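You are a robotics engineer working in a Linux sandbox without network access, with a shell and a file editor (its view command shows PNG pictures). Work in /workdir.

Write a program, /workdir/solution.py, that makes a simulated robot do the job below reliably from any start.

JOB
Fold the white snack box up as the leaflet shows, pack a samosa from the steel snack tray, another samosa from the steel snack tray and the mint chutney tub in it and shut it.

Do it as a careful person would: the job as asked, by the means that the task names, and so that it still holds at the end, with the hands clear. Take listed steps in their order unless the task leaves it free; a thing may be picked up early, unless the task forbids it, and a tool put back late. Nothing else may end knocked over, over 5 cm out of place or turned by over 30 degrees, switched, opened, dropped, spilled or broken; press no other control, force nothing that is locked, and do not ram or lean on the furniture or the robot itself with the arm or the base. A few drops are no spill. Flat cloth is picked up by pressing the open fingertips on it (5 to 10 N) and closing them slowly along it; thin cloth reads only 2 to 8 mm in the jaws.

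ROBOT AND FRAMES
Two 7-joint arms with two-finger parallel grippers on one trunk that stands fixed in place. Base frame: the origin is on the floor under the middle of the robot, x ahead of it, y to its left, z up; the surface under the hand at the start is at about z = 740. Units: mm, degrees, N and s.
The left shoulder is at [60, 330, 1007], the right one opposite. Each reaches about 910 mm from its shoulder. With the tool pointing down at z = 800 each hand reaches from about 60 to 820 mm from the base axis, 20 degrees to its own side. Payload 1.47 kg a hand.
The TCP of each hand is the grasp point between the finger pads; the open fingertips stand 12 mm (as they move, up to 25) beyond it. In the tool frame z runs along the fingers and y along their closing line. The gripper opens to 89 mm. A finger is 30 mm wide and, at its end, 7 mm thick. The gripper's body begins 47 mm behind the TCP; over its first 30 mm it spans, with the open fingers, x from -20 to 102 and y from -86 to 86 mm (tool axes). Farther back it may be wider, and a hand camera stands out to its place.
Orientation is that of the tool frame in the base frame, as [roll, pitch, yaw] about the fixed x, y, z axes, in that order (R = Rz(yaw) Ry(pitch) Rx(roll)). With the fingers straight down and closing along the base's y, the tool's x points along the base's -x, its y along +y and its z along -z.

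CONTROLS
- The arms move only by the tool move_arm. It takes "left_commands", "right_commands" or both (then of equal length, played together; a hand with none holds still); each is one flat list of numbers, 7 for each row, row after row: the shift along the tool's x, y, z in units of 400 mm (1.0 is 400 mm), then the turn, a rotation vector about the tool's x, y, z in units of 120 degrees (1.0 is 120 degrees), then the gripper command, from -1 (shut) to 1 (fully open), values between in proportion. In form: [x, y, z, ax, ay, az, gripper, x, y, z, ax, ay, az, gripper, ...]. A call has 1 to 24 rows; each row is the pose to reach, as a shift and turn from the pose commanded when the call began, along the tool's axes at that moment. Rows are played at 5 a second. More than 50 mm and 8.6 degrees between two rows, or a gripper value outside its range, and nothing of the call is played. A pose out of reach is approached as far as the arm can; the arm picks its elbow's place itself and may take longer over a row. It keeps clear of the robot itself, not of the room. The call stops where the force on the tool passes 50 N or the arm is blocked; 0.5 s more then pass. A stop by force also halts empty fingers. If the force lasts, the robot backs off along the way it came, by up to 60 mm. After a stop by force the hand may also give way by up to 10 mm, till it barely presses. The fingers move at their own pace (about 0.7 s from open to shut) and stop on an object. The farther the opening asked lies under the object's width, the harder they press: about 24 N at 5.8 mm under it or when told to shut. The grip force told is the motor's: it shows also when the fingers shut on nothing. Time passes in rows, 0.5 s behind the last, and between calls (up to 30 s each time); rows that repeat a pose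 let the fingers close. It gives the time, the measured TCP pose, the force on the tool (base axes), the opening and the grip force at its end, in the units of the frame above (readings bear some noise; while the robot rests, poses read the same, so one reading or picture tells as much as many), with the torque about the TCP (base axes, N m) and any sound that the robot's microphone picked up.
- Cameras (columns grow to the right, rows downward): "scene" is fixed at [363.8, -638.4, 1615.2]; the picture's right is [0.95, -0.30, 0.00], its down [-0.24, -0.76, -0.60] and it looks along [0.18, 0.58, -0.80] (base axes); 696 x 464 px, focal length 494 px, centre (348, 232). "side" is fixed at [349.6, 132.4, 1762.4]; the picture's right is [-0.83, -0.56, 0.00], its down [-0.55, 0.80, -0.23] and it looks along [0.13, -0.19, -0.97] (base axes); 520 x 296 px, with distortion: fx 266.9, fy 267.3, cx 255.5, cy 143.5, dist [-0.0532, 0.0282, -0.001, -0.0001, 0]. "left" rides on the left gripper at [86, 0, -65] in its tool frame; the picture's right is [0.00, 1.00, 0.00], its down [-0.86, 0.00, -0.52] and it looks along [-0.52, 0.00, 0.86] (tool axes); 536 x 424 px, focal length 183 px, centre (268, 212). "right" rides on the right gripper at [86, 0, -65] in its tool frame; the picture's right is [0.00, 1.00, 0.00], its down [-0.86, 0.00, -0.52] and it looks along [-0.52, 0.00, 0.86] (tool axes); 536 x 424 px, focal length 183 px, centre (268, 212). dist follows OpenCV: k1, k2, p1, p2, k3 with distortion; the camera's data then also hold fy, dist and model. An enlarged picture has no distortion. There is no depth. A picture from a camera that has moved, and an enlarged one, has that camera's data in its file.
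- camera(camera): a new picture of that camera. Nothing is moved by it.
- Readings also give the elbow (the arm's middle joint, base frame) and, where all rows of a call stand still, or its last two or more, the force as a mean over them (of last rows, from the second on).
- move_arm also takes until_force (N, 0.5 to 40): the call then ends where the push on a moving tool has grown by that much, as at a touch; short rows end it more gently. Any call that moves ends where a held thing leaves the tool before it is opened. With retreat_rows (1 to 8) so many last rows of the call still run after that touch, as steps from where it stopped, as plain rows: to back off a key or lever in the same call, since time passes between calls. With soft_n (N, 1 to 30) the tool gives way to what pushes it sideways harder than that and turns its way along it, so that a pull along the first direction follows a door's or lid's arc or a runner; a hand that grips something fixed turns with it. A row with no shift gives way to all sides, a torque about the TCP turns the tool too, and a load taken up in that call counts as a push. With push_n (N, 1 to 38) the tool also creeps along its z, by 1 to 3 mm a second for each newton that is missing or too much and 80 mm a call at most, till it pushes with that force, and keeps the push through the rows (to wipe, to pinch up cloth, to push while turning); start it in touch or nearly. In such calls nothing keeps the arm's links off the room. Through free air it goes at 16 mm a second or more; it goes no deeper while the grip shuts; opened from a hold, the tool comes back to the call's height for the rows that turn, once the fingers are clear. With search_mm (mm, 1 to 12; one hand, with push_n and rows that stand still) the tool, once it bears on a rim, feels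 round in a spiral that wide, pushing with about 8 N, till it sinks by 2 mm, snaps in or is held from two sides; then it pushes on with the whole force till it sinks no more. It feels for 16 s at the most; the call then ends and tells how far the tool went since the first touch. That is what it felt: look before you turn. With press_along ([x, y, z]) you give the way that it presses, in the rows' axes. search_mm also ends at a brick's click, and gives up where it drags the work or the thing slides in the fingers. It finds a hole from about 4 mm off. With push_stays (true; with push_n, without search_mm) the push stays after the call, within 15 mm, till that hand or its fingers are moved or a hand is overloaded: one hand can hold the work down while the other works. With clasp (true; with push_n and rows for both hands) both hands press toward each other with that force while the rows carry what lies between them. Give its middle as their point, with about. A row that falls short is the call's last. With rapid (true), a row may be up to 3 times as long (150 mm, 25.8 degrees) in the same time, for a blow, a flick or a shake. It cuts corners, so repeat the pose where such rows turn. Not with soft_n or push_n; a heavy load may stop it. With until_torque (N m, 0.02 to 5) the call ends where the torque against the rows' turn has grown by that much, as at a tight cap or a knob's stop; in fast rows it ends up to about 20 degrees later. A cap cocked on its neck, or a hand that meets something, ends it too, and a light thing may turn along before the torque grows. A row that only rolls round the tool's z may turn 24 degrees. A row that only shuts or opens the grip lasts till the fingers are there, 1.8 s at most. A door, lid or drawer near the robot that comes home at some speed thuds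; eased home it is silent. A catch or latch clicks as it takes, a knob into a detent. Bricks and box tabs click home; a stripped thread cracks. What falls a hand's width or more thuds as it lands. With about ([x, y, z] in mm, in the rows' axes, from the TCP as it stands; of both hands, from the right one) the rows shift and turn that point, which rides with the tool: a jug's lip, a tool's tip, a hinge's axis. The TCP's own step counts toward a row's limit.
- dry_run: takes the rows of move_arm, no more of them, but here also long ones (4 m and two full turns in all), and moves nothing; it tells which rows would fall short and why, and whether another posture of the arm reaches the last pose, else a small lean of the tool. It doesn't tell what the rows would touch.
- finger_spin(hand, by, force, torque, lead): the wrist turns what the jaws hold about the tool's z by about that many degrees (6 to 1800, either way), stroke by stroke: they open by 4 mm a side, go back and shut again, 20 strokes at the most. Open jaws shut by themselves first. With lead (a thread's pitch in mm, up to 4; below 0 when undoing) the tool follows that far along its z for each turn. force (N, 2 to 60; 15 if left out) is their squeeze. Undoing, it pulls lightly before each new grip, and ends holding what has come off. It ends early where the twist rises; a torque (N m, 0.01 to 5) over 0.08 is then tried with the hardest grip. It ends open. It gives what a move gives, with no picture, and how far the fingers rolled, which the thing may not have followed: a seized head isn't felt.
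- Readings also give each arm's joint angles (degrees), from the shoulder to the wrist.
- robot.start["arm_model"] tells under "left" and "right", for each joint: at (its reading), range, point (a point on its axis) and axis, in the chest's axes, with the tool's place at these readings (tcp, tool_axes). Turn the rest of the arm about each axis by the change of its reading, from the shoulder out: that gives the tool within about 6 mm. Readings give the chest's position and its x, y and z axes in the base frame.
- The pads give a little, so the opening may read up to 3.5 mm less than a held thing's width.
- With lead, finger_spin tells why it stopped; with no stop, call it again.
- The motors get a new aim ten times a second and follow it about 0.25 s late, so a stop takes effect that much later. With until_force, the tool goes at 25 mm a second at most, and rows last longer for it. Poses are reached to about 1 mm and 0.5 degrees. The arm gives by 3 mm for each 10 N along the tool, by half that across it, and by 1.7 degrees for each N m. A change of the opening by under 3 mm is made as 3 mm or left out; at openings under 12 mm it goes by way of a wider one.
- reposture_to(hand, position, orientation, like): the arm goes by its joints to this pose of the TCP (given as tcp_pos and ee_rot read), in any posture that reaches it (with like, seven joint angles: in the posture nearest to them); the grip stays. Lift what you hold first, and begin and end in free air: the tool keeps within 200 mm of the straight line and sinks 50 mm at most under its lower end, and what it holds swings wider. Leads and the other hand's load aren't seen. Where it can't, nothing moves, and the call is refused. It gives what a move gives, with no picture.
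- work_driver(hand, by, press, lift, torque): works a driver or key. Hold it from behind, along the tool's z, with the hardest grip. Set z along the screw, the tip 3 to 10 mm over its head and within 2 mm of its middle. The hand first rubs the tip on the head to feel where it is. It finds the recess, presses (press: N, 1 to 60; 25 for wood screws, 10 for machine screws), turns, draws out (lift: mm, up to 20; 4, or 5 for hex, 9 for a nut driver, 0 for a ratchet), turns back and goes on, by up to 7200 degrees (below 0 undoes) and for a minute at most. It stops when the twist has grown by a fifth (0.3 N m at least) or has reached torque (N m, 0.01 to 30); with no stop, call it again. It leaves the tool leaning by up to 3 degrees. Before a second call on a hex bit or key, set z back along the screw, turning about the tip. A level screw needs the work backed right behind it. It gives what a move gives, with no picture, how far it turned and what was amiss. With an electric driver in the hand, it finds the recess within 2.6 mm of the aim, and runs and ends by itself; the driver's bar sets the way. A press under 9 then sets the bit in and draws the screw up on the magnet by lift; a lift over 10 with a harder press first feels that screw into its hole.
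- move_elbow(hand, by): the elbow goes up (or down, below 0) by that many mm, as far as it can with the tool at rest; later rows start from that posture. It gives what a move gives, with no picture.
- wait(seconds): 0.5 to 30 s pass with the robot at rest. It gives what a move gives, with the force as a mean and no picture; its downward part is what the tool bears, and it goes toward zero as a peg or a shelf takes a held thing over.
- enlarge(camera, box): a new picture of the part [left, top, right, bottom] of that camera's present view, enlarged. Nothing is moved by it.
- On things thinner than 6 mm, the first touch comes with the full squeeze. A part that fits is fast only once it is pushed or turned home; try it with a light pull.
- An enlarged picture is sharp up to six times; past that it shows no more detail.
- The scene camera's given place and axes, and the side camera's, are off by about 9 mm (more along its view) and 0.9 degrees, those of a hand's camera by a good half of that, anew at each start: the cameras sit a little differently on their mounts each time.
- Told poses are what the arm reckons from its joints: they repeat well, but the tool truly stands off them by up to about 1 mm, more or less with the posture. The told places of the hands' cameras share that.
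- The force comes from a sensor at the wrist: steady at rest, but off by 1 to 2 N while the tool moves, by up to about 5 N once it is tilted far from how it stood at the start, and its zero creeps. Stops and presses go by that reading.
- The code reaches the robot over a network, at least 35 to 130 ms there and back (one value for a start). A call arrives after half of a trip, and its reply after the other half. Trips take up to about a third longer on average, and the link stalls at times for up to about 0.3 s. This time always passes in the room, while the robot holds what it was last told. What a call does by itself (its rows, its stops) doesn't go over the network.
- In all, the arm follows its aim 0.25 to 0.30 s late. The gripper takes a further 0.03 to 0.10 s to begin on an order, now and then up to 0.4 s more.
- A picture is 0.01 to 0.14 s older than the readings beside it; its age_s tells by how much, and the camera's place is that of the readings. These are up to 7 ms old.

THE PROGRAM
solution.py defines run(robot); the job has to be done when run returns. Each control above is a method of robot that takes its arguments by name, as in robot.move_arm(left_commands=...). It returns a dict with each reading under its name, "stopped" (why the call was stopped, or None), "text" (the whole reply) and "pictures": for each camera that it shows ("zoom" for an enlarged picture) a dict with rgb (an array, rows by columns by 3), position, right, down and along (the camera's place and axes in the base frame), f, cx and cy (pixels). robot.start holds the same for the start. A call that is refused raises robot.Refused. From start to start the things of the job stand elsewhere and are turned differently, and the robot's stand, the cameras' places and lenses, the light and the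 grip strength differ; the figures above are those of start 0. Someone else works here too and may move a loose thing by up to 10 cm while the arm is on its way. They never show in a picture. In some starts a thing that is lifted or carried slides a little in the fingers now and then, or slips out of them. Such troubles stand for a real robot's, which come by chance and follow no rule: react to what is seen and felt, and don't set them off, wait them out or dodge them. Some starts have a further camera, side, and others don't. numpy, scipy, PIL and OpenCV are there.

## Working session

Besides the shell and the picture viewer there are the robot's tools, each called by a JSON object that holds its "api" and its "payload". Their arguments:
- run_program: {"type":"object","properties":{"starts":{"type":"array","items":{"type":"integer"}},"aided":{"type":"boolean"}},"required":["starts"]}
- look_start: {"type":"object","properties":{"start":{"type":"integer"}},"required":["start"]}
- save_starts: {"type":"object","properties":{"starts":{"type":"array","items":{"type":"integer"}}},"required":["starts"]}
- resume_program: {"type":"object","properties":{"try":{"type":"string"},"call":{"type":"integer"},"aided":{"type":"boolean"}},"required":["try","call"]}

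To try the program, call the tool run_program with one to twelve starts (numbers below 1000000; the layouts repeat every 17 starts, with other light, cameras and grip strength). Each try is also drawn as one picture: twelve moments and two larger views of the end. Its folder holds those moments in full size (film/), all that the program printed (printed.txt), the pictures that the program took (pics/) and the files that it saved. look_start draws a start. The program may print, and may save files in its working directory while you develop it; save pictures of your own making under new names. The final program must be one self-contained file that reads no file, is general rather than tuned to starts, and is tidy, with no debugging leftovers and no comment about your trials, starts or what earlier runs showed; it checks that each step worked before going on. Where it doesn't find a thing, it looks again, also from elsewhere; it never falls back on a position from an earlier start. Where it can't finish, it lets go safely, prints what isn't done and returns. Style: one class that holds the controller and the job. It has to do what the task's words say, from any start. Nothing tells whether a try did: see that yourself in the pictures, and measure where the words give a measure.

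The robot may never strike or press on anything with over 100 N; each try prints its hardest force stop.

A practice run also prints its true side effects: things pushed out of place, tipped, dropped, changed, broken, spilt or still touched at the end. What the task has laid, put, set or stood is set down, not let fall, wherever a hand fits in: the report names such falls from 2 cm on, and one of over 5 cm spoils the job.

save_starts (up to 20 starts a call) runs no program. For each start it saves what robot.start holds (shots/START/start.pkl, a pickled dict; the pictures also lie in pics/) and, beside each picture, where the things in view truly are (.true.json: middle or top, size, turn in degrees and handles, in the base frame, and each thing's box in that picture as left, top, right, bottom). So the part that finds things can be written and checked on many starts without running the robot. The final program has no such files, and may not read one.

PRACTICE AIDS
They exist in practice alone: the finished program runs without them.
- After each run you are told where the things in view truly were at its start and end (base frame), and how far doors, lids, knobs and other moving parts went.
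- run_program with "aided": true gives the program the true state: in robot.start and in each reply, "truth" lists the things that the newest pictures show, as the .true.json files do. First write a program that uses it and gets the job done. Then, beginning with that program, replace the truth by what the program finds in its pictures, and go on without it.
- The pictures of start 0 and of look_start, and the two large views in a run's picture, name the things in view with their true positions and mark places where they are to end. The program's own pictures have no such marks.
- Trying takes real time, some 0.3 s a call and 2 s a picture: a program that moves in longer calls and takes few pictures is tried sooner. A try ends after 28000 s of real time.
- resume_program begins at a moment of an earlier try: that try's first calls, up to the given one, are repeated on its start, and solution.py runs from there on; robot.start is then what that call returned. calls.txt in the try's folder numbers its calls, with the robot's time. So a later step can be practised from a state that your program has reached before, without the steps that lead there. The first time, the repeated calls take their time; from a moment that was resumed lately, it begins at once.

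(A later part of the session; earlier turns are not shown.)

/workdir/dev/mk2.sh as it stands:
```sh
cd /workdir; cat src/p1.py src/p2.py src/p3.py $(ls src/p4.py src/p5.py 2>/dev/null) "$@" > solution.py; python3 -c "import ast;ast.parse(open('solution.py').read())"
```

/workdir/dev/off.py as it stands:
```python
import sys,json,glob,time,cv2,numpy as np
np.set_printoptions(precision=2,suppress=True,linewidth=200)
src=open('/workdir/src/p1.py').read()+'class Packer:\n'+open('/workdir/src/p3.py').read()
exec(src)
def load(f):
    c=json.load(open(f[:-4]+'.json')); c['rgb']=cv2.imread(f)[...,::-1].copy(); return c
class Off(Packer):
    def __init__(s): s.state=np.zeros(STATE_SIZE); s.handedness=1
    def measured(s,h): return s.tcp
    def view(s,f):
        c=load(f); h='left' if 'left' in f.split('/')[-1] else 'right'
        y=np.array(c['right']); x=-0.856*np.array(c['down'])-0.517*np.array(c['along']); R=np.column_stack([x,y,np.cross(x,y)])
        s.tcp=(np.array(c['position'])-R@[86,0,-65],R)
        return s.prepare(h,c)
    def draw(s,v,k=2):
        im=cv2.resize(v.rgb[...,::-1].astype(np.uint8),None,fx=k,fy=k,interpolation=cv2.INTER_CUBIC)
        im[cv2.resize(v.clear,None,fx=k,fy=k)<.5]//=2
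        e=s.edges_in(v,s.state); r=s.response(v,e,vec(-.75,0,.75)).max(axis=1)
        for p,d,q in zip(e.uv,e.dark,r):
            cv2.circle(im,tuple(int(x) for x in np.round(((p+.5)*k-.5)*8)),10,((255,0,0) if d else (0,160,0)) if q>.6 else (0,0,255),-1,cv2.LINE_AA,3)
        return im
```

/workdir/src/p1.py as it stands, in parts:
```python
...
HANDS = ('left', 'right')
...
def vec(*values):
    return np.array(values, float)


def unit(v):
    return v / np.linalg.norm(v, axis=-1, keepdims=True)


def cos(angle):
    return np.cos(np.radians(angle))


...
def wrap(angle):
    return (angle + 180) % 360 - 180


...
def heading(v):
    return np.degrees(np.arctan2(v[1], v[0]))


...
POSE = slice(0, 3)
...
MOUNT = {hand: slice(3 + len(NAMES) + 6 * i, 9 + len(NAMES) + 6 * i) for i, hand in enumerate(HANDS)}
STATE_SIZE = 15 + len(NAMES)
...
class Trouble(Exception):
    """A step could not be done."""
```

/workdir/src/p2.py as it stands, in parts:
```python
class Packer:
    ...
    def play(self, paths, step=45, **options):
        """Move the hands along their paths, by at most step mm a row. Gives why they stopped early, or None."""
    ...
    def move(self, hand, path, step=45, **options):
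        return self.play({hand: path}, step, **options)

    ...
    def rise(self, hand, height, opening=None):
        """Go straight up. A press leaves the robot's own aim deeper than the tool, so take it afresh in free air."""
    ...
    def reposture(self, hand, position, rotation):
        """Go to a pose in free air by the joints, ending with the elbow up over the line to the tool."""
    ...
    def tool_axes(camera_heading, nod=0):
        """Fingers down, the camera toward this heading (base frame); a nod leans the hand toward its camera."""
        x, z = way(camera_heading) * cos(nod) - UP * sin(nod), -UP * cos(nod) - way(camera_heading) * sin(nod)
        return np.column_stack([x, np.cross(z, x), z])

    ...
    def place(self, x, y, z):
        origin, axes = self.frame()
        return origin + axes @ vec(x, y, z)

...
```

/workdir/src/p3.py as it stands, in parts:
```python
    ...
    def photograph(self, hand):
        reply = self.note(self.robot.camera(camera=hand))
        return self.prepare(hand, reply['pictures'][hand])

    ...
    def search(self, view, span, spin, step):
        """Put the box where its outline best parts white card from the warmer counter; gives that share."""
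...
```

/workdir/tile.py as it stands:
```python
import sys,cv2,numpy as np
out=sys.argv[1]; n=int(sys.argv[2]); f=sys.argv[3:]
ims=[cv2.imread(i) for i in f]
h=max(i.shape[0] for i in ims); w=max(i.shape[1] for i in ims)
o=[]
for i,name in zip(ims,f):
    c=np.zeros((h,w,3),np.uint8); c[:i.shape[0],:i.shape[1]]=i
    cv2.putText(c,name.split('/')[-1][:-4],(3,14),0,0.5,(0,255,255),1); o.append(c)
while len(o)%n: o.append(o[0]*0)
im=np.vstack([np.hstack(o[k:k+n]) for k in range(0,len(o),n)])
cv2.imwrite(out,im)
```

View /workdir/start0/pics/000_scene.png

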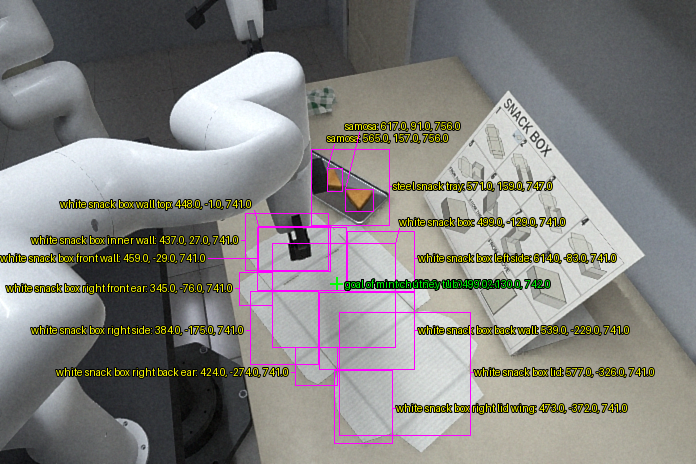

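```bash
cd /workdir; P=runs/067_start3/pics; python3 tile.py v/a.png 3 $P/004_left.png $P/006_left.png $P/010_left.png $P/029_left.png $P/035_left.png $P/038_left.png; python3 tile.py v/b.png 2 $P/007_zoom.png $P/036_zoom.png; cat runs/067_start3/printed.txt | head -40
```

```text
[{'name': 'samosa', 'centre': [564.0, 197.0, 754.0], 'size': [63.0, 56.0, 21.0], 'yaw': 92.0, 'tilt': 0, 'foot_top_z': [744.0, 765.0]}, {'name': 'samosa', 'centre': [615.0, 131.0, 754.0], 'size': [63.0, 57.0, 21.0], 'yaw': 42.0, 'tilt': 0, 'foot_top_z': [744.0, 765.0]}, {'name': 'mint chutney tub', 'centre': [520.0, 274.0, 756.0], 'size': [51.0, 51.0, 24.0], 'yaw': 34.0, 'tilt': 0, 'foot_top_z': [744.0, 767.0]}]
at w 75.9 g 0.0 [0. 0. 0.] ([564.0, 197.0, 754.0], [63.0, 56.0, 21.0], 92.0, 0)
3 w 58.9 g 0.0 [-0.1  0.2 -0.2] ([564.0, 197.0, 754.0], [63.0, 56.0, 21.0], 92.0, 0)
1.5 w 58.0 g 0.1 [-0.1  0.1 -0.2] ([565.0, 197.0, 754.0], [63.0, 56.0, 21.0], 92.0, 0)
0.5 w 56.8 g 0.1 [-0.2  0.1 -0.4] ([565.0, 197.0, 754.0], [63.0, 56.0, 21.0], 92.0, 0)
-0.5 w 55.9 g 0.1 [ 0.   0.3 -0.4] ([566.0, 197.0, 754.0], [63.0, 56.0, 21.0], 92.0, 0)
-1.5 w 56.8 g 0.0 [-0.2  0.2 -0.3] ([566.0, 197.0, 754.0], [63.0, 56.0, 21.0], 92.0, 0)
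-2.5 w 55.2 g 4.6 [ 0.2  0.1 -0.1] ([566.0, 197.0, 754.0], [63.0, 56.0, 21.0], 92.0, 0)
None
lift w 55.2 g 4.2 [ 0.2  0.1 -0.5] ([565.0, 197.0, 779.0], [63.0, 56.0, 21.0], 92.0, 0)
wait w 55.2 g 4.9 [ 0.1  0.1 -0.6] ([565.0, 197.0, 778.0], [63.0, 56.0, 21.0], 92.0, 0)
stopped in row 7 (left hand): the force on the tool changed by as much as was asked; the commanded pose now lies on the row's line, as far along as the tool got
down w 55.2 g 4.9 [ 0.4  0.2 -0.2] ([565.0, 196.0, 754.0], [63.0, 56.0, 21.0], 92.0, 0)
time: 38.3
left_tcp_pos: [564.7, 196.6, 770.7]
left_ee_rot: [-179.9, 0.1, -87.8]
left_force: [0.3, 0.1, 0.0]
left_torque: [0.0, 0.03, 0.0]
left_grip_width: 55.2
left_grip_force: 4.9
left_joint angles:
open w 75.7 g 0.1 [ 0.3  0.1 -0.4] ([565.0, 196.0, 754.0], [63.0, 56.0, 21.0], 92.0, 0)
at w 75.7 g 0.0 [0. 0. 0.] ([520.0, 274.0, 756.0], [51.0, 51.0, 24.0], 34.0, 0)
3 w 53.6 g 0.0 [ 0.1  0.2 -0.1] ([520.0, 274.0, 756.0], [51.0, 51.0, 24.0], 34.0, 0)
1.5 w 52.9 g 0.1 [-0.1  0.2 -0.1] ([520.0, 274.0, 756.0], [51.0, 51.0, 24.0], 34.0, 0)
0.5 w 51.5 g 0.0 [ 0.   0.  -0.1] ([520.0, 274.0, 756.0], [51.0, 51.0, 24.0], 34.0, 0)
-0.5 w 50.8 g 0.1 [-0.1  0.1 -0.1] ([520.0, 274.0, 756.0], [51.0, 51.0, 24.0], 34.0, 0)
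-1.5 w 50.8 g 1.5 [0.  0.2 0. ] ([520.0, 274.0, 756.0], [51.0, 51.0, 24.0], 34.0, 0)
-2.5 w 50.8 g 16.9 [-0.1  0.1  0. ] ([520.0, 274.0, 756.0], [51.0, 51.0, 24.0], 34.0, 0)
None
lift w 50.8 g 16.3 [-0.4  0.2 -0.4] ([520.0, 274.0, 781.0], [51.0, 51.0, 24.0], 34.0, 0)
wait w 50.8 g 16.2 [-0.1  0.2 -0.4] ([520.0, 274.0, 781.0], [51.0, 51.0, 24.0], 34.0, 0)
stopped in row 7 (left hand): the force on the tool changed by as much as was asked; the commanded pose now lies on the row's line, as far along as the tool got
down w 50.8 g 16.8 [-0.2  0.3  0.1] ([520.0, 274.0, 756.0], [51.0, 51.0, 24.0], 34.0, 0)
time: 70.2
left_tcp_pos: [520.4, 274.2, 771.4]
left_ee_rot: [-179.8, 0.0, 34.2]
left_force: [-0.1, 0.4, 0.0]
left_torque: [-0.04, -0.05, 0.0]
left_grip_width: 50.8
```

View /workdir/v/a.png

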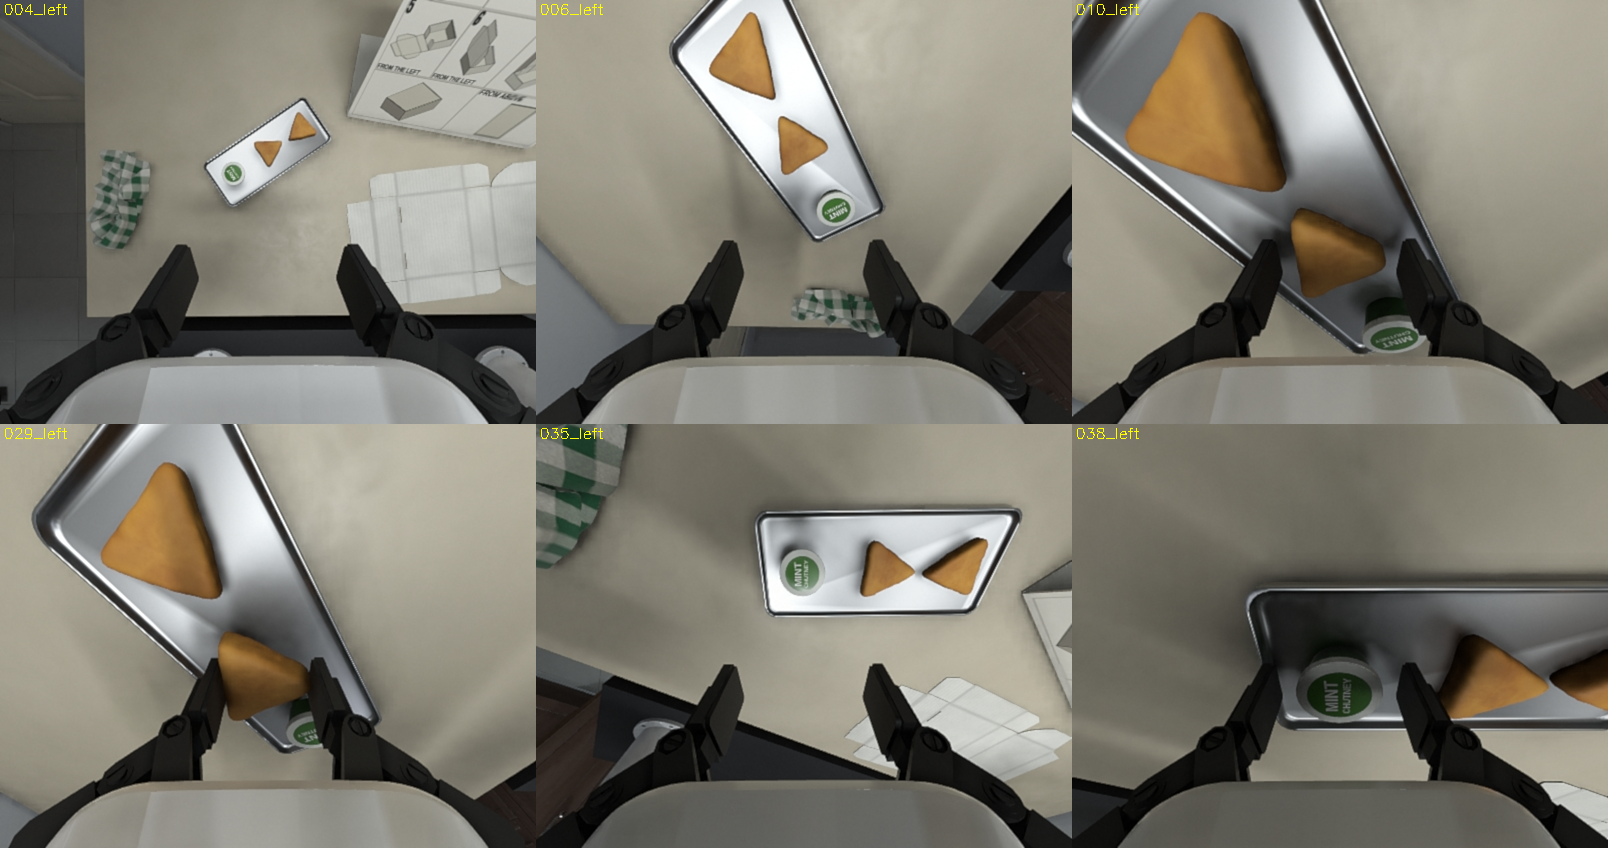

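View /workdir/v/b.png

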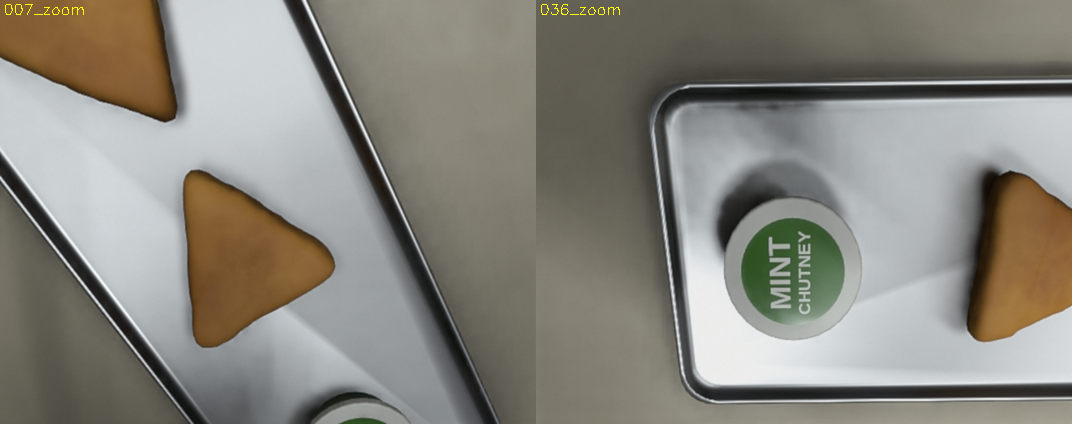

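```bash
cd /workdir; python3 - <<'E'
import json,glob
for s in range(17):
    T={}
    for f in glob.glob(f'shots/{s}/pics/*.true.json'):
        for t in json.load(open(f))['things']:
            if t['name'].startswith('white snack box') and t['name']!='white snack box': continue
            T[(t['name'],tuple(t.get('centre',t.get('top'))))]=t
    print(s,' | '.join('%s %d,%d y%d%s'%(k[0].split()[-1],*k[1][:2],t['yaw'],' %s'%t['size'][:2] if k[0] in('samosa',) and t['size'][:2] not in([63,56],[63,57]) else '') for k,t in sorted(T.items())))
E
grep -l zoom runs/*/calls.txt | head; ls runs/00[2-5]*/pics | head -60
```

```text
0 tub 520,233 y34 | samosa 565,157 y92 | samosa 617,91 y42 | tray 571,159 y34 | box 499,-129 y-158
1 tub 524,141 y-57 | samosa 380,48 y-49 | samosa 447,98 y1 | leaflet 817,-241 y-77 | tray 449,92 y-57 | box 440,-241 y180
runs/002_start2/pics:
000_left.json
000_left.png
000_right.json
000_right.png
000_scene.json
000_scene.png
000_side.json
000_side.png
001_zoom.json
001_zoom.png
002_zoom.json
002_zoom.png
003_zoom.json
003_zoom.png
004_zoom.json
004_zoom.png
005_zoom.json
005_zoom.png
006_zoom.json
006_zoom.png
007_zoom.json
007_zoom.png
008_zoom.json
008_zoom.png

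runs/003_start16/pics:
000_left.json
000_left.png
000_right.json
000_right.png
000_scene.json
000_scene.png
000_side.json
000_side.png
002_right.json
002_right.png
003_zoom.json
003_zoom.png
005_right.json
005_right.png
006_zoom.json
006_zoom.png
009_right.json
009_right.png
010_zoom.json
010_zoom.png
015_right.json
015_right.png
016_zoom.json
016_zoom.png
018_right.json
018_right.png
019_zoom.json
019_zoom.png
021_right.json
021_right.png
022_zoom.json
022_zoom.png
026_right.jsonTraceback (most recent call last):
  File "<stdin>", line 8, in <module>
  File "<stdin>", line 8, in <genexpr>
KeyError: 'yaw'
```

```bash
cd /workdir; python3 - <<'E'
import json,glob
for s in range(17):
    T={}
    for f in glob.glob(f'shots/{s}/pics/*.true.json'):
        for t in json.load(open(f))['things']:
            if t['name'].startswith('white snack box') and t['name']!='white snack box' or 'yaw' not in t: continue
            T[(t['name'],tuple(t.get('centre',t.get('top'))))]=t
    print(s,' | '.join('%s %d,%d y%d%s'%(k[0].split()[-1],*k[1][:2],t['yaw'],' %s'%t['size'][:2] if k[0] in('samosa',) and t['size'][:2] not in([63,56],[63,57]) else '') for k,t in sorted(T.items())))
E
python3 tile.py v/a.png 3 runs/002_start2/pics/00[1-6]_zoom.png
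```

```text
0 tub 520,233 y34 | samosa 565,157 y92 | samosa 617,91 y42 | tray 571,159 y34 | box 499,-129 y-158
1 tub 524,141 y-57 | samosa 380,48 y-49 | samosa 447,98 y1 | leaflet 817,-241 y-77 | tray 449,92 y-57 | box 440,-241 y180
2 tub 313,236 y83 | samosa 400,219 y141 | samosa 483,213 y91 | tray 402,225 y83 | box 384,-26 y-178
3 tub 520,274 y34 | samosa 564,197 y92 | samosa 615,131 y42 | leaflet 709,-205 y-101 | tray 570,199 y34 | box 382,-186 y-174
4 tub 472,237 y69 | samosa 552,200 y127 | samosa 632,175 y77 | leaflet 717,-186 y-102 | tray 556,205 y69 | box 408,-214 y-175
5 tub 627,165 y-104 | samosa 461,208 y-96 | samosa 543,192 y-46 | tray 540,187 y-104 | box 509,-240 y-20
6 tub 803,123 y-139 | samosa 689,252 y-131 | samosa 748,193 y-81 | tray 743,190 y-139 | box 595,-82 y-174
7 tub 674,90 y-104 | samosa 507,131 y-96 | samosa 590,116 y-46 | leaflet 728,-227 y-103 | box 461,-237 y173
8 tub 605,114 y172 | samosa 623,200 y-130 | samosa 629,284 y-180 | leaflet 807,-105 y-90 | tray 617,203 y172 | box 407,-139 y172
9 tub 642,178 y-86 | samosa 470,167 y-78 | samosa 553,178 y-28 | tray 552,172 y-86 | box 550,-69 y152
10 tub 616,183 y-134 | samosa 493,303 y-126 | samosa 556,248 y-76 | tray 551,245 y-134 | box 452,-56 y152
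11 tub 484,59 y-89 | samosa 312,59 y-81 | samosa 396,64 y-31 | tray 394,59 y-89 | box 422,-239 y-151
12 tub 588,158 y-179 | samosa 585,330 y-171 | samosa 592,247 y-121 | box 492,-145 y151
13 tub 548,129 y-137 | samosa 432,256 y-129 | samosa 492,198 y-79 | leaflet 782,-132 y-100 | tray 487,195 y-137 | box 415,-154 y164
14 tub 699,213 y-108 | samosa 535,267 y-100 | samosa 617,245 y-50 | box 480,-107 y143
15 tub 647,264 y44 | samosa 703,196 y102 | samosa 765,139 y52 | box 555,-158 y159
16 tub 532,111 y108 | samosa 618,134 y166 | samosa 696,164 y116 | tray 618,140 y108 | box 473,-171 y171
```

View /workdir/v/a.png

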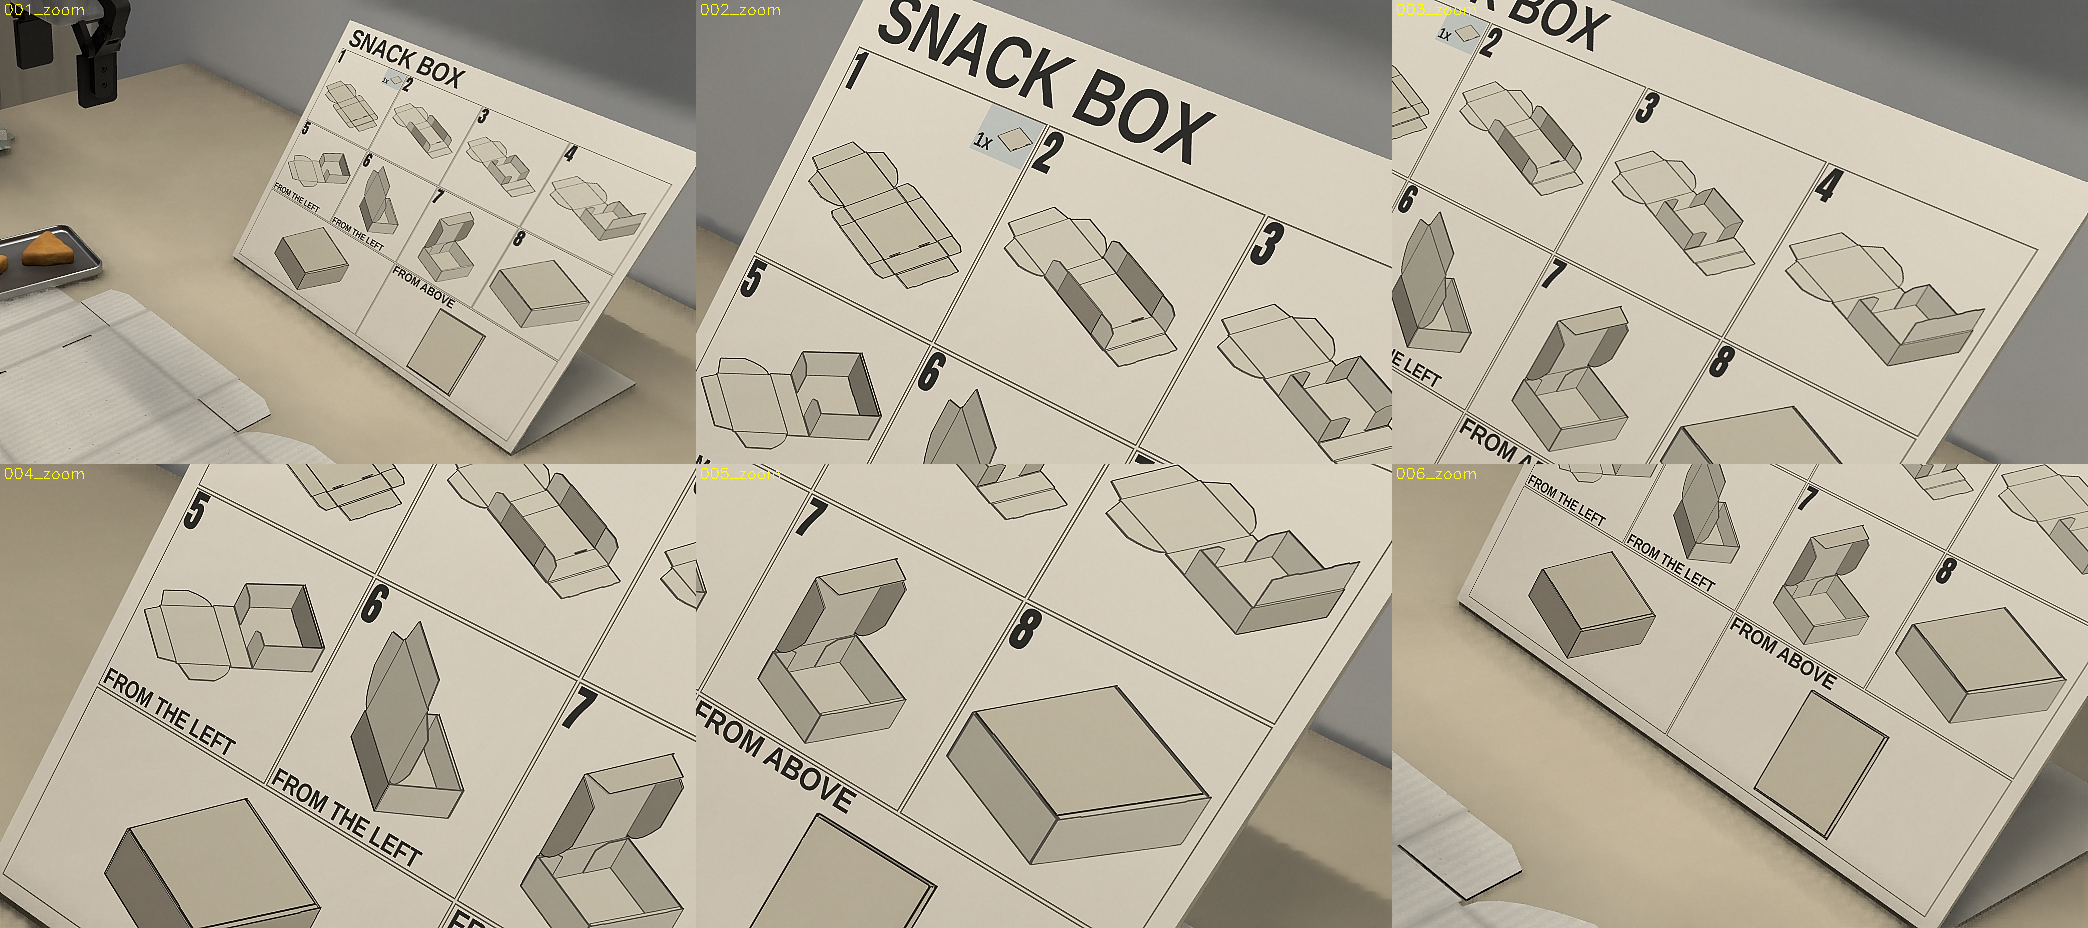

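```bash
cd /workdir; grep -l "drag\|slide" runs/*/solution.py dev/*.py | head; for f in $(grep -l "push_n=8\|push_n=f" runs/0[0-3]*/solution.py | head -8); do echo $f; done; cat dev/topv.py; cat dev/t1.py
```

```text
runs/008_start6/solution.py
runs/009_start6/solution.py
runs/010_start6/solution.py
runs/011_start6/solution.py
runs/014_start6/solution.py
runs/026_start8/solution.py
runs/027_start8/solution.py
runs/028_start8/solution.py
runs/029_start8/solution.py
runs/030_start8/solution.py
runs/011_start6/solution.py
runs/013_start16/solution.py
runs/014_start6/solution.py
runs/031_start8/solution.py
runs/032_start0/solution.py
runs/033_start8/solution.py
runs/034_start8/solution.py
runs/035_start8/solution.py
import pickle,numpy as np,cv2,json,glob
def proj(c,P):
    d=P-np.array(c['position']); z=d@np.array(c['along']); u=d@np.array(c['right'])/z; v=d@np.array(c['down'])/z
    if 'dist' in c:
        k1,k2,p1,p2,k3=c['dist']; r=u*u+v*v; f=1+k1*r+k2*r*r+k3*r**3
        u,v=u*f+2*p1*u*v+p2*(r+2*u*u),v*f+p1*(r+2*v*v)+2*p2*u*v
    return np.where(z>1,u*c['f']+c['cx'],-1e3),np.where(z>1,v*c.get('fy',c['f'])+c['cy'],-1e3)
def top(c,x0=100,x1=1000,y0=-750,y1=600,res=2.5,z=741):
    X,Y=np.meshgrid(np.arange(x1,x0,-res),np.arange(y1,y0,-res),indexing='ij')
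    u,v=proj(c,np.dstack([X,Y,X*0+z]))
    return cv2.remap(np.ascontiguousarray(c['rgb'][...,::-1]),u.astype('f'),v.astype('f'),cv2.INTER_LINEAR)
if __name__=='__main__':
    ims=[]
    for s in range(17):
        d=pickle.load(open(f'shots/{s}/start.pkl','rb'))
        r=top(d['pictures']['right']); l=top(d['pictures']['left'])
        ym=(d['left_tcp_pos'][1]+d['right_tcp_pos'][1])/2+60
        k=int((600-ym)/2.5); r[:,:k]=l[:,:k]
        for x in range(200,1000,100): cv2.line(r,(0,int((1000-x)/2.5)),(540,int((1000-x)/2.5)),(0,160,0),1); cv2.putText(r,str(x),(0,int((1000-x)/2.5)),0,0.35,(0,255,255))
        for y in (-400,0,400): cv2.line(r,(int((600-y)/2.5),0),(int((600-y)/2.5),360),(0,160,0),1)
        cv2.putText(r,str(s),(40,25),0,0.8,(0,255,255),2); ims.append(r)
    ims.append(ims[0]*0)
    for k in range(2): cv2.imwrite(f'v/top{k}.png',np.vstack([np.hstack(ims[9*k+3*i:9*k+3*i+3]) for i in range(3)]))
from off import *
TR={0:(499,-129,202),5:(509,-240,-20),6:(595,-82,186),7:(461,-237,173)}
for st in TR:
    b=Off(); V=[b.view(f) for f in sorted(glob.glob(f'/workdir/runs/066_start{st}/pics/0*.png')) if '/000' not in f]
    t=time.time(); b.state[POSE]=480,-200,180
    s1=b.search(V[1],220,180,11); p1=b.state[POSE].copy(); s2=b.search(V[1],12,4.8,4); t1=time.time()-t
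    sl=np.zeros(STATE_SIZE); sl[POSE]=20,20,5
    sl[MOUNT['right']]=5,5,5,.6,.6,.6
    q0=b.fit([V[1]],sl)[0]
    sl[MOUNT['left']]=5,5,5,.6,.6,.6
    q,d=b.fit(V,sl,(12,8,5,2.5,1.5))
    print(st,'%.2f %.2f'%(s1,s2),p1,'%.2f %.2f'%(q0,q),b.state[POSE]-TR[st],d[POSE],b.state[MOUNT['left']],b.state[MOUNT['right']],'%.1f %.1f s'%(t1,time.time()-t))
    for v in V:
        keep=b.state.copy(); sl=np.zeros(STATE_SIZE); sl[POSE]=5,5,2
        q,d=b.fit([v],sl); print('   ',v.hand,'%.2f'%q,b.state[POSE]-keep[POSE],d[POSE]); b.state=keep
    if st==7: cv2.imwrite('/workdir/v/a.png',np.hstack([b.draw(V[3]),b.draw(V[4])])[:,100:-100])
```

```bash
cd /workdir; for r in 011_start6 013_start16 014_start6; do echo == $r; sed -n '/^def run/,$p' runs/$r/solution.py; cut -c1-220 runs/$r/printed.txt | head -24; done
```

```text
== 011_start6
def run(robot):
    b=Bot(robot); b.boxframe()
    yaw=np.degrees(np.arctan2(b.B[1,0],b.B[0,0]))%360-180
    b.play({'right':spin(b,'right',0,yaw-180,b.W(0,220,200))})
    b.play({'left':spin(b,'left',0,yaw+270,b.W(0,-100,200))})
    b.play({'left':[(b.W(-40,-60,60),None,-1),(b.W(-40,-60,30),)],'right':[(b.W(-40,220,60),None,-1),(b.W(-40,220,30),)]})
    b.play({'left':[(None,)]*6,'right':[(None,)]*6},push_n=8); b.show('press')
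    for k in range(5):
        b.boxframe()
        dl=A(441+0-b.W(0,-60,0)[0],0,0); dr=A(441-b.W(0,220,0)[0],0,0)
        if max(abs(dl[0]),abs(dr[0]))<3: break
        b.play({'left':[(b.p['left']+dl*1.1,)],'right':[(b.p['right']+dr*1.1,)]},push_n=8,step=10); b.show('dragged'); b.angles(cam=None)
    b.play({h:[(b.p[h]+A(0,0,80),)] for h in H}); b.boxframe()
    for h in H: b.sync(h)
    R0=rz(np.degrees(np.arctan2(b.B[1,0],b.B[0,0]))+90)@DOWN; w=60
    h='left'
    R=R0
    sy=np.sign(R[:,1]@b.B[:,0])
    def tip(x,y,z): return (b.W(x,y,z)-R@off,R,-1 if w==0 else w/44.5-1)
    def where(): return b.B.T@(b.pos(h)+b.rot(h)@off-b.c)
    w=0
    R=rax(b.B[:,1],35)@R0
    off=A(0,-sy*5.5,tipz(w))
    b.play({h:[tip(175,-50,60)]})
    b.go('right',b.W(-40,70,60),g=-1); b.go('right',b.W(-40,70,30))
    b.play({'right':[(None,None,None)]*6},push_n=15,push_stays=True); b.show('hold')
    b.boxframe()
    def ang(): return b.truth['right side']['now']
    def rep(tag):
        F=b.B.T@(np.array(b.last.get(h+'_mean force',b.last[h+'_force']))-f0); p=where()
        print(tag,p,'F',F,'M %.0f'%(-(p[0]-96)*F[2]+p[2]*F[0]),'ang',ang(),'tilt',b.truth['white snack box']['tilt'])
    b.play({h:[tip(175,-50,60),tip(175,-50,-28)]}); b.show()
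    b.play({h:[tip(140,-50,-24)]},step=6); b.show(); b.angles(cam='left')
    b.note(robot.wait(seconds=1)); f0=b.force(h)
    def at(a,r=46): return tip(96+r*np.cos(np.radians(a)),-50,r*np.sin(np.radians(a)))
    prev=-20
    for top in (5,20,45,70,90,110):
        b.play({h:[at(a) for a in np.linspace(-20,prev,5)]},step=8)
        for a in list(np.arange(prev,top,10))+[top]:
            b.play({h:[at(a)]*3},step=4); rep(a)
        b.note(robot.wait(seconds=3)); rep('held 3s')
        b.play({h:[at(a) for a in np.linspace(top,-20,8)]},step=8); rep('back')
        b.note(robot.wait(seconds=5)); rep('5s'); b.angles(cam=None)
        prev=top-20
    b.note(robot.wait(seconds=30)); rep('30s')
press t 17.2 | l p[629.4 -17.9 765.4] F[-2.2  1.3  8.4] w0.0 | r p[ 658.  -297.3  765.9] F[-1.8  0.5  7.6] w0.0
dragged t 21.8 | l p[467.3 -18.1 765.8] F[2.9 0.5 7. ] w0.0 | r p[ 466.7 -296.2  765.9] F[ 2.9 -0.3  7.9] w0.0
 ANG  [483.0, -82.0, 741.0] -177.0 0
dragged t 23.7 | l p[424.7 -18.1 765.7] F[3.1 0.6 7.9] w0.0 | r p[ 405.6 -295.9  766. ] F[ 2.5 -0.1  6.6] w0.0
 ANG  [451.0, -84.0, 741.0] -179.0 0
dragged t 24.7 | l p[414.1 -17.8 765.6] F[2.  1.  7.3] w0.0 | r p[ 390.  -295.6  766.1] F[ 2.6 -0.3  7.2] w0.0
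 ANG  [443.0, -84.0, 741.0] -180.0 0
dragged t 25.5 | l p[413.3 -18.2 765.7] F[2.6 0.9 8.5] w0.0 | r p[ 386.5 -295.9  765.9] F[3.  1.1 6.8] w0.0
 ANG  [442.0, -85.0, 741.0] 180.0 0
SHORT left 5.0 mm 0.3 deg [101.9, 27.7, -61.1, 119.8, 31.7, 50.4, 118.2] []
SHORT right 6.7 mm 0.4 deg [30.1, -17.5, -25.3, 156.3, -11.5, 40.1, 8.6] []
hold t 33.8 | l p[247.4 -35.8 818.6] F[0.3 0.2 0.3] w0.0 | r p[ 483.6 -154.1  765.8] F[-4.1 -1.  14.2] w0.0
 t 36.1 | l p[249.4 -34.7 729.9] F[0.5 0.  0.4] w0.0 | r p[ 483.7 -154.1  765.8] F[-4.  -1.1 14.3] w0.0
 t 38.5 | l p[283.8 -34.2 733.6] F[-2.7  1.   0.1] w0.0 | r p[ 485.3 -153.7  765.8] F[-1.9 -0.8 13.8] w0.0
 ANG LLW:0 RS:2 [445.0, -84.0, 741.0] 180.0 0
-20 [139.5 -49.7 -14.5] F [-1.5  0.5 -1. ] M 63 ang 10.9 tilt 0
-10 [141.7 -49.6  -6.9] F [-1.6  0.7 -1.2] M 66 ang 13.5 tilt 0
0 [142.6 -49.9   0.8] F [-0.9  0.6 -1.3] M 58 ang 16.8 tilt 1
5 [142.4 -49.8   4.8] F [-1.   0.6 -1.1] M 46 ang 20.2 tilt 1
held 3s [142.4 -49.9   4.7] F [-1.2  0.6 -1.1] M 44 ang 21.0 tilt 0
back [139.7 -49.5 -14.1] F [-1.5  0.9  0.3] M 8 ang 9.0 tilt 0
5s [139.8 -49.6 -14.1] F [-1.3  0.9  0.2] M 8 ang 8.8 tilt 0
 ANG LBE:1 LLW:0 RBE:0 RS:9 [447.0, -83.0, 741.0] 179.0 0
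-15 [140.9 -49.8 -10.9] F [-1.   0.5 -0. ] M 11 ang 10.5 tilt 0
== 013_start16
def run(robot):
    b=Bot(robot); b.boxframe()
    yaw=np.degrees(np.arctan2(b.B[1,0],b.B[0,0]))%360-180
    b.play({'left':spin(b,'left',0,yaw+180,b.W(-50,-150,200))})
    b.play({'right':spin(b,'right',0,yaw-270,b.W(110,60,200))})
    b.go('left',b.W(-60,-60,60),g=-1); b.go('left',b.W(-60,-60,30))
    b.play({'left':[(None,None,None)]*6},push_n=25,push_stays=True); b.show('hold')
    b.boxframe()
    h='right'
    R0=b.R[h]; w=60
    R=rax(b.B[:,1],4)@R0
    sy=np.sign(R[:,1]@b.B[:,0])
    off=A(0,sy*w/2,tipz(w))
    def tip(x,y,z): return (b.W(x,y,z)-R@off,R,w/44.5-1)
    def where(): return b.B.T@(b.pos(h)+b.rot(h)@off-b.c)
    def ang(): return b.truth['right side']['now']
    def rep(tag):
        F=b.B.T@(np.array(b.last.get(h+'_mean force',b.last[h+'_force']))-f0); p=where()
        t=b.truth['white snack box']
        print(tag,p,'F',F,'ang',ang(),'tilt',t['tilt'],t['centre'],t['yaw'])
    b.play({h:[tip(158,40,40),tip(158,40,8)]}); b.note(robot.wait(seconds=0.5)); f0=b.force(h)
    b.play({h:[tip(158,40,-4)]},until_force=3,step=1); rep('table')
    t=where()
    b.play({h:[tip(145,40,t[2]+0.3)]},until_force=2,step=1); rep('edge')
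    pa=[float(x) for x in b.R[h].T@(-b.B[:,0])]
    p0=b.p[h]
    b.play({h:[(p0,)]*8},push_n=9,press_along=pa); rep('press')
    p0=b.p[h]
    b.play({h:[(p0+A(0,0,k*1.0),) for k in range(1,8)]},push_n=8,press_along=pa); rep('lift')
    p0=b.p[h]
    b.play({h:[(p0+A(0,0,k*1.5)-b.B[:,0]*k*k*0.04,) for k in range(1,10)]}); rep('lift')
    b.boxframe()
    t=where()
    b.play({h:[tip(135,40,t[2])]},step=3); rep('push')
    b.play({h:[tip(160,40,t[2])]},step=5); b.sync(h); rep('released')
    b.note(robot.wait(seconds=5)); rep('5s')
    R=R0
    def at(a,r=40): return tip(96+r*np.cos(np.radians(a)),40,1+r*np.sin(np.radians(a)))
    b.play({h:[tip(160,40,4)]},step=5); b.boxframe()
    b.note(robot.wait(seconds=1)); f0=b.force(h)
    for top in (70,90,110,130,150,170):
        b.play({h:[tip(155,40,4),tip(140,40,10)]},step=8)
        for a in np.arange(30,top+1,20):
            b.play({h:[at(a-10),at(a),at(a),at(a)]},step=5)
            if a>=top-40: rep(a)
        b.play({h:[at(a) for a in np.linspace(top,20,10)]+[tip(155,40,10)]},step=8); rep('back')
        b.note(robot.wait(seconds=5)); rep('5s')
    b.note(robot.wait(seconds=30)); rep('30s')
hold t 18.5 | l p[ 544.  -123.8  765.7] F[-6.4  6.4 24.6] w0.0 | r p[ 354.8 -213.5  940.2] F[-0.3  0.   0. ] w88.8
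table [157.5  39.8  -0.2] F [0.  0.6 2. ] ang 0.0 tilt 0 [475.0, -174.0, 741.0] 171.0
edge [152.   40.1  -0.1] F [-1.3  0.4  1.6] ang 0.0 tilt 0 [476.0, -174.0, 741.0] 171.0
press [148.7  42.   -0.5] F [6.  0.5 4.2] ang -0.0 tilt 0 [477.0, -175.0, 741.0] 172.0
lift [147.5  43.    4.4] F [ 5.7  2.  -0.2] ang 4.9 tilt 0 [478.0, -175.0, 741.0] 172.0
SHORT right 6.0 mm 0.8 deg [22.7, -5.4, 1.9, 160.8, -5.9, 21.2, 128.6] []
lift [139.   40.5  20. ] F [-0.2  0.1  0. ] ang 0.0 tilt 0 [479.0, -175.0, 741.0] 172.0
push [135.2  39.9  20.9] F [-0.4  0.4  0.4] ang 0.0 tilt 0 [479.0, -175.0, 741.0] 172.0
released [160.6  39.6  20.6] F [-0.3  0.1 -0.2] ang 0.0 tilt 0 [479.0, -175.0, 741.0] 172.0
5s [160.2  39.7  20.6] F [-0.3  0.2 -0.2] ang 0.0 tilt 0 [479.0, -175.0, 741.0] 172.0
30 [130.7  40.6  21. ] F [-0.2 -0.2 -0.4] ang 0.0 tilt 0 [479.0, -175.0, 741.0] 172.0
50 [122.   40.1  31.6] F [-0.2  0.2 -0.1] ang 0.0 tilt 0 [479.0, -175.0, 741.0] 172.0
70 [109.5  40.3  38.1] F [-0.  -0.2 -0.4] ang 0.0 tilt 0 [479.0, -175.0, 741.0] 172.0
back [154.9  40.2  10. ] F [-0.2 -0.3  0.1] ang 0.0 tilt 0 [479.0, -175.0, 741.0] 172.0
5s [154.5  40.3  10. ] F [-0.2 -0.5 -0.1] ang 0.0 tilt 0 [479.0, -176.0, 741.0] 172.0
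50 [121.7  40.6  31.4] F [-0.1 -0.3 -0.6] ang 0.0 tilt 0 [479.0, -176.0, 741.0] 172.0
70 [109.3  40.7  38. ] F [ 0.1 -0.4 -0. ] ang 0.0 tilt 0 [479.0, -176.0, 741.0] 172.0
90 [96.  40.7 40.4] F [ 0.   0.  -0.4] ang 0.0 tilt 0 [479.0, -176.0, 741.0] 172.0
back [154.9  40.5   9.7] F [-0.2 -0.  -0.6] ang 0.0 tilt 0 [479.0, -176.0, 741.0] 172.0
5s [154.8  40.6   9.6] F [-0.1 -0.1 -0.5] ang 0.1 tilt 0 [479.0, -176.0, 741.0] 172.0
70 [109.7  40.3  38.4] F [-0.1 -0.  -0. ] ang 0.1 tilt 0 [479.0, -176.0, 741.0] 172.0
90 [96.  40.8 40.6] F [ 0.  -0.2 -0.1] ang 0.1 tilt 0 [479.0, -176.0, 741.0] 172.0
110 [82.  41.1 38.1] F [-0.2  0.   0. ] ang 0.1 tilt 0 [479.0, -176.0, 741.0] 172.0
back [155.   40.1   9.4] F [-0.1 -0.3 -0.1] ang 0.1 tilt 0 [479.0, -176.0, 741.0] 172.0
== 014_start6
def run(robot):
    b=Bot(robot); b.boxframe()
    yaw=np.degrees(np.arctan2(b.B[1,0],b.B[0,0]))%360-180
    b.play({'right':spin(b,'right',0,yaw-180,b.W(0,220,200))})
    b.play({'left':spin(b,'left',0,yaw+270,b.W(0,-100,200))})
    b.play({'left':[(b.W(-40,-60,60),None,-1),(b.W(-40,-60,30),)],'right':[(b.W(-40,220,60),None,-1),(b.W(-40,220,30),)]})
    b.play({'left':[(None,)]*6,'right':[(None,)]*6},push_n=8); b.show('press')
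    for k in range(5):
        b.boxframe()
        dl=A(441+0-b.W(0,-60,0)[0],0,0); dr=A(441-b.W(0,220,0)[0],0,0)
        if max(abs(dl[0]),abs(dr[0]))<3: break
        b.play({'left':[(b.p['left']+dl*1.1,)],'right':[(b.p['right']+dr*1.1,)]},push_n=8,step=10); b.show('dragged'); b.angles(cam=None)
    b.play({h:[(b.p[h]+A(0,0,80),)] for h in H}); b.boxframe()
    for h in H: b.sync(h)
    R0=rz(np.degrees(np.arctan2(b.B[1,0],b.B[0,0]))+90)@DOWN; w=60
    h='left'
    R=R0
    sy=np.sign(R[:,1]@b.B[:,0])
    def tip(x,y,z): return (b.W(x,y,z)-R@off,R,-1 if w==0 else w/44.5-1)
    def where(): return b.B.T@(b.pos(h)+b.rot(h)@off-b.c)
    off=A(0,sy*w/2,tipz(w))
    b.play({h:[tip(165,-50,60)]})
    b.go('right',b.W(-60,70,60),g=-1); b.go('right',b.W(-60,70,30))
    b.play({'right':[(None,None,None)]*6},push_n=20,push_stays=True); b.show('hold')
    b.boxframe()
    def ang(): return b.truth['right side']['now']
    def rep(tag):
        F=b.B.T@(np.array(b.last.get(h+'_mean force',b.last[h+'_force']))-f0); p=where()
        t=b.truth['white snack box']
        print(tag,p,'F',F,'M %.0f'%(-(p[0]-96)*F[2]+p[2]*F[0]),'ang',ang(),'tilt',t['tilt'],t['centre'])
    R=rax(b.B[:,1],10)@R0
    b.play({h:[tip(160,-50,60),tip(160,-50,-6)]}); b.angles(cam='left')
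    b.note(robot.wait(seconds=1)); f0=b.force(h)
    b.play({h:[tip(147,-50,-6)]},step=3); rep('in')
    for a in (5,10,15,20,25,30):
        b.play({h:[tip(96+51*np.cos(np.radians(a)),-50,-6+56*np.sin(np.radians(a)))]*3},step=3); rep(a)
    b.play({h:[tip(130,-50,20)]*3},step=3); rep('push')
    b.play({h:[tip(160,-50,20)]},step=5); b.sync(h); rep('released')
    R=R0
    def at(a,r=40): return tip(96+r*np.cos(np.radians(a)),-50,1+r*np.sin(np.radians(a)))
    b.play({h:[tip(160,-50,6)]},step=5); b.boxframe()
    b.note(robot.wait(seconds=1)); f0=b.force(h)
    for top in (70,90,110,130,150,170):
        b.play({h:[tip(155,-50,6),tip(140,-50,10)]},step=8)
        for a in np.arange(30,top+1,20):
            b.play({h:[at(a-10),at(a),at(a),at(a)]},step=5)
            if a>=top-40: rep(a)
        b.play({h:[at(a) for a in np.linspace(top,20,10)]+[tip(155,-50,10)]},step=8); rep('back')
        b.note(robot.wait(seconds=5)); rep('5s')
        if ang()<3: return
    b.note(robot.wait(seconds=30)); rep('30s')
press t 17.2 | l p[629.4 -17.9 765.4] F[-2.2  1.3  8.4] w0.0 | r p[ 658.  -297.3  765.9] F[-1.8  0.5  7.6] w0.0
dragged t 21.8 | l p[467.3 -18.1 765.8] F[2.9 0.5 7. ] w0.0 | r p[ 466.7 -296.2  765.9] F[ 2.9 -0.3  7.9] w0.0
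 ANG  [483.0, -82.0, 741.0] -177.0 0
dragged t 23.7 | l p[424.7 -18.1 765.7] F[3.1 0.6 7.9] w0.0 | r p[ 405.6 -295.9  766. ] F[ 2.5 -0.1  6.6] w0.0
 ANG  [451.0, -84.0, 741.0] -179.0 0
dragged t 24.7 | l p[414.1 -17.8 765.6] F[2.  1.  7.3] w0.0 | r p[ 390.  -295.6  766.1] F[ 2.6 -0.3  7.2] w0.0
 ANG  [443.0, -84.0, 741.0] -180.0 0
dragged t 25.5 | l p[413.3 -18.2 765.7] F[2.6 0.9 8.5] w0.0 | r p[ 386.5 -295.9  765.9] F[3.  1.1 6.8] w0.0
 ANG  [442.0, -85.0, 741.0] 180.0 0
SHORT left 5.0 mm 0.3 deg [101.9, 27.7, -61.1, 119.8, 31.7, 50.4, 118.2] []
SHORT right 6.7 mm 0.4 deg [30.1, -17.5, -25.3, 156.3, -11.5, 40.1, 8.6] []
hold t 33.4 | l p[306.  -35.1 822.7] F[0.2 0.  0.2] w60.1 | r p[ 504.5 -153.8  765.6] F[-6.1 -2.2 19.8] w0.0
 ANG LLW:0 [444.0, -84.0, 741.0] 180.0 0
in [148.9 -50.1  -4.9] F [ 3.  -0.3  0.2] M -25 ang 0.0 tilt 0 [445.0, -84.0, 741.0]
5 [148.1 -50.1  -0.1] F [ 1.7 -1.  -0.7] M 34 ang 4.6 tilt 0 [445.0, -84.0, 741.0]
10 [147.  -50.1   5.2] F [ 2.3 -0.8 -1.1] M 66 ang 9.9 tilt 0 [446.0, -83.0, 741.0]
15 [145.9 -50.    9.1] F [ 2.5 -0.7 -1.4] M 93 ang 14.1 tilt 0 [446.0, -83.0, 741.0]
20 [144.4 -50.1  14.5] F [ 2.1 -0.6 -1.2] M 89 ang 19.2 tilt 0 [446.0, -83.0, 741.0]
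25 [143.  -50.3  18.5] F [ 3.  -1.2 -1. ] M 101 ang 22.4 tilt 0 [447.0, -83.0, 741.0]
30 [140.8 -50.2  23.4] F [ 2.8 -1.4 -0.6] M 93 ang 27.9 tilt 0 [447.0, -83.0, 741.0]
push [133.2 -48.7  22.2] F [ 6.8 -1.1  2. ] M 76 ang 34.1 tilt 0 [449.0, -83.0, 741.0]
released [160.4 -49.6  21.2] F [ 0.1 -0.2  0.1] M -4 ang 12.9 tilt 0 [449.0, -83.0, 741.0]
30 [136.9 -50.9  21.5] F [11.6 -3.8  5. ] M 45 ang 31.3 tilt 0 [454.0, -83.0, 741.0]
50 [123.5 -49.7  32.1] F [ 3.8 -0.5  1.8] M 72 ang 53.4 tilt 0 [454.0, -83.0, 741.0]
```

```bash
cd /workdir; cat > src/p4.py <<'E'

    # ------------------------------------------------------------------ finding things

    def overview(self, aside=0):
        """Pictures from high over the counter, each camera looking straight down."""
        for hand, y in zip(HANDS, (200, -250)):
            self.rise(hand, 200, 89)
            self.move(hand, [(vec(400, self.aim[hand][0][1], 1070), None, None)])
            self.reposture(hand, vec(400, y + aside, 1060), self.tool_axes(0, -31))
        return [self.photograph(hand) for hand in HANDS]

    def spot_blank(self, view):
        """Search a whole picture for the flat blank."""
        self.state[POSE] = *(view.position[:2] + (-25, 50)), 180
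        return self.search(view, 220, 180, 11) > 0.4 and self.search(view, 12, 4.8, 4) > 0.5

    def survey(self):
        """Find the blank, learn from it how the hand cameras sit, and map the counter round it."""
        for aside in (0, 0, -120, 120):
            views = self.overview(aside)
            if not any(self.spot_blank(view) for view in reversed(views)):
                continue
            self.handedness = 1 if cos(self.state[POSE][2]) < 0 else -1
            self.front_hand, self.lid_hand = HANDS[::self.handedness]
            spots = {hand: self.within_reach(hand, self.place(0, y, 190)) for hand, y in ((self.front_hand, -120), (self.lid_hand, 180))}
            for twists in ((0, 0), (45, 90, 90), (0, -90, -90)):
                self.play({hand: [(spot, self.tool_axes(heading(spot - self.shoulder[hand]) + twist), 89) for twist in twists]
                           for hand, spot in spots.items()})
                views += [self.photograph(hand) for hand in HANDS]
            slack = np.zeros(STATE_SIZE)
            slack[POSE] = 20, 20, 5
            slack[MOUNT['left']] = slack[MOUNT['right']] = 5, 5, 8, 0.6, 0.6, 0.6
            if self.fit(views, slack, (12, 8, 5, 2.5, 1.5))[0] > 0.65:
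                self.map_counter(views)
                return
            self.state[:] = 0
        raise Trouble('the flat box was not found')

    def within_reach(self, hand, position):
        out = (position - self.shoulder[hand]) * (1, 1, 0)
        return position - unit(out) * max(np.linalg.norm(out) - 690, 0)
E
cat > dev/g2.py <<'E'

np.set_printoptions(precision=1,suppress=True,linewidth=200)
class Dev(Packer):
    def map_counter(s,views): pass
    def fit(s,*a,**k):
        r=super().fit(*a,**k); print('fit %.2f'%r[0]); return r
def run(robot):
    import pickle
    b=Dev(robot); b.survey()
    t=[t for t in robot.camera(camera='scene')['truth'] if t['name']=='white snack box'][0]
    d=b.state[POSE]-(*t['centre'][:2],t['yaw']); d[2]=wrap(d[2])
    print(d,b.reading['time']); np.save('state.npy',b.state)
E
sh dev/mk2.sh dev/g2.py
```

```text
(no output)
```

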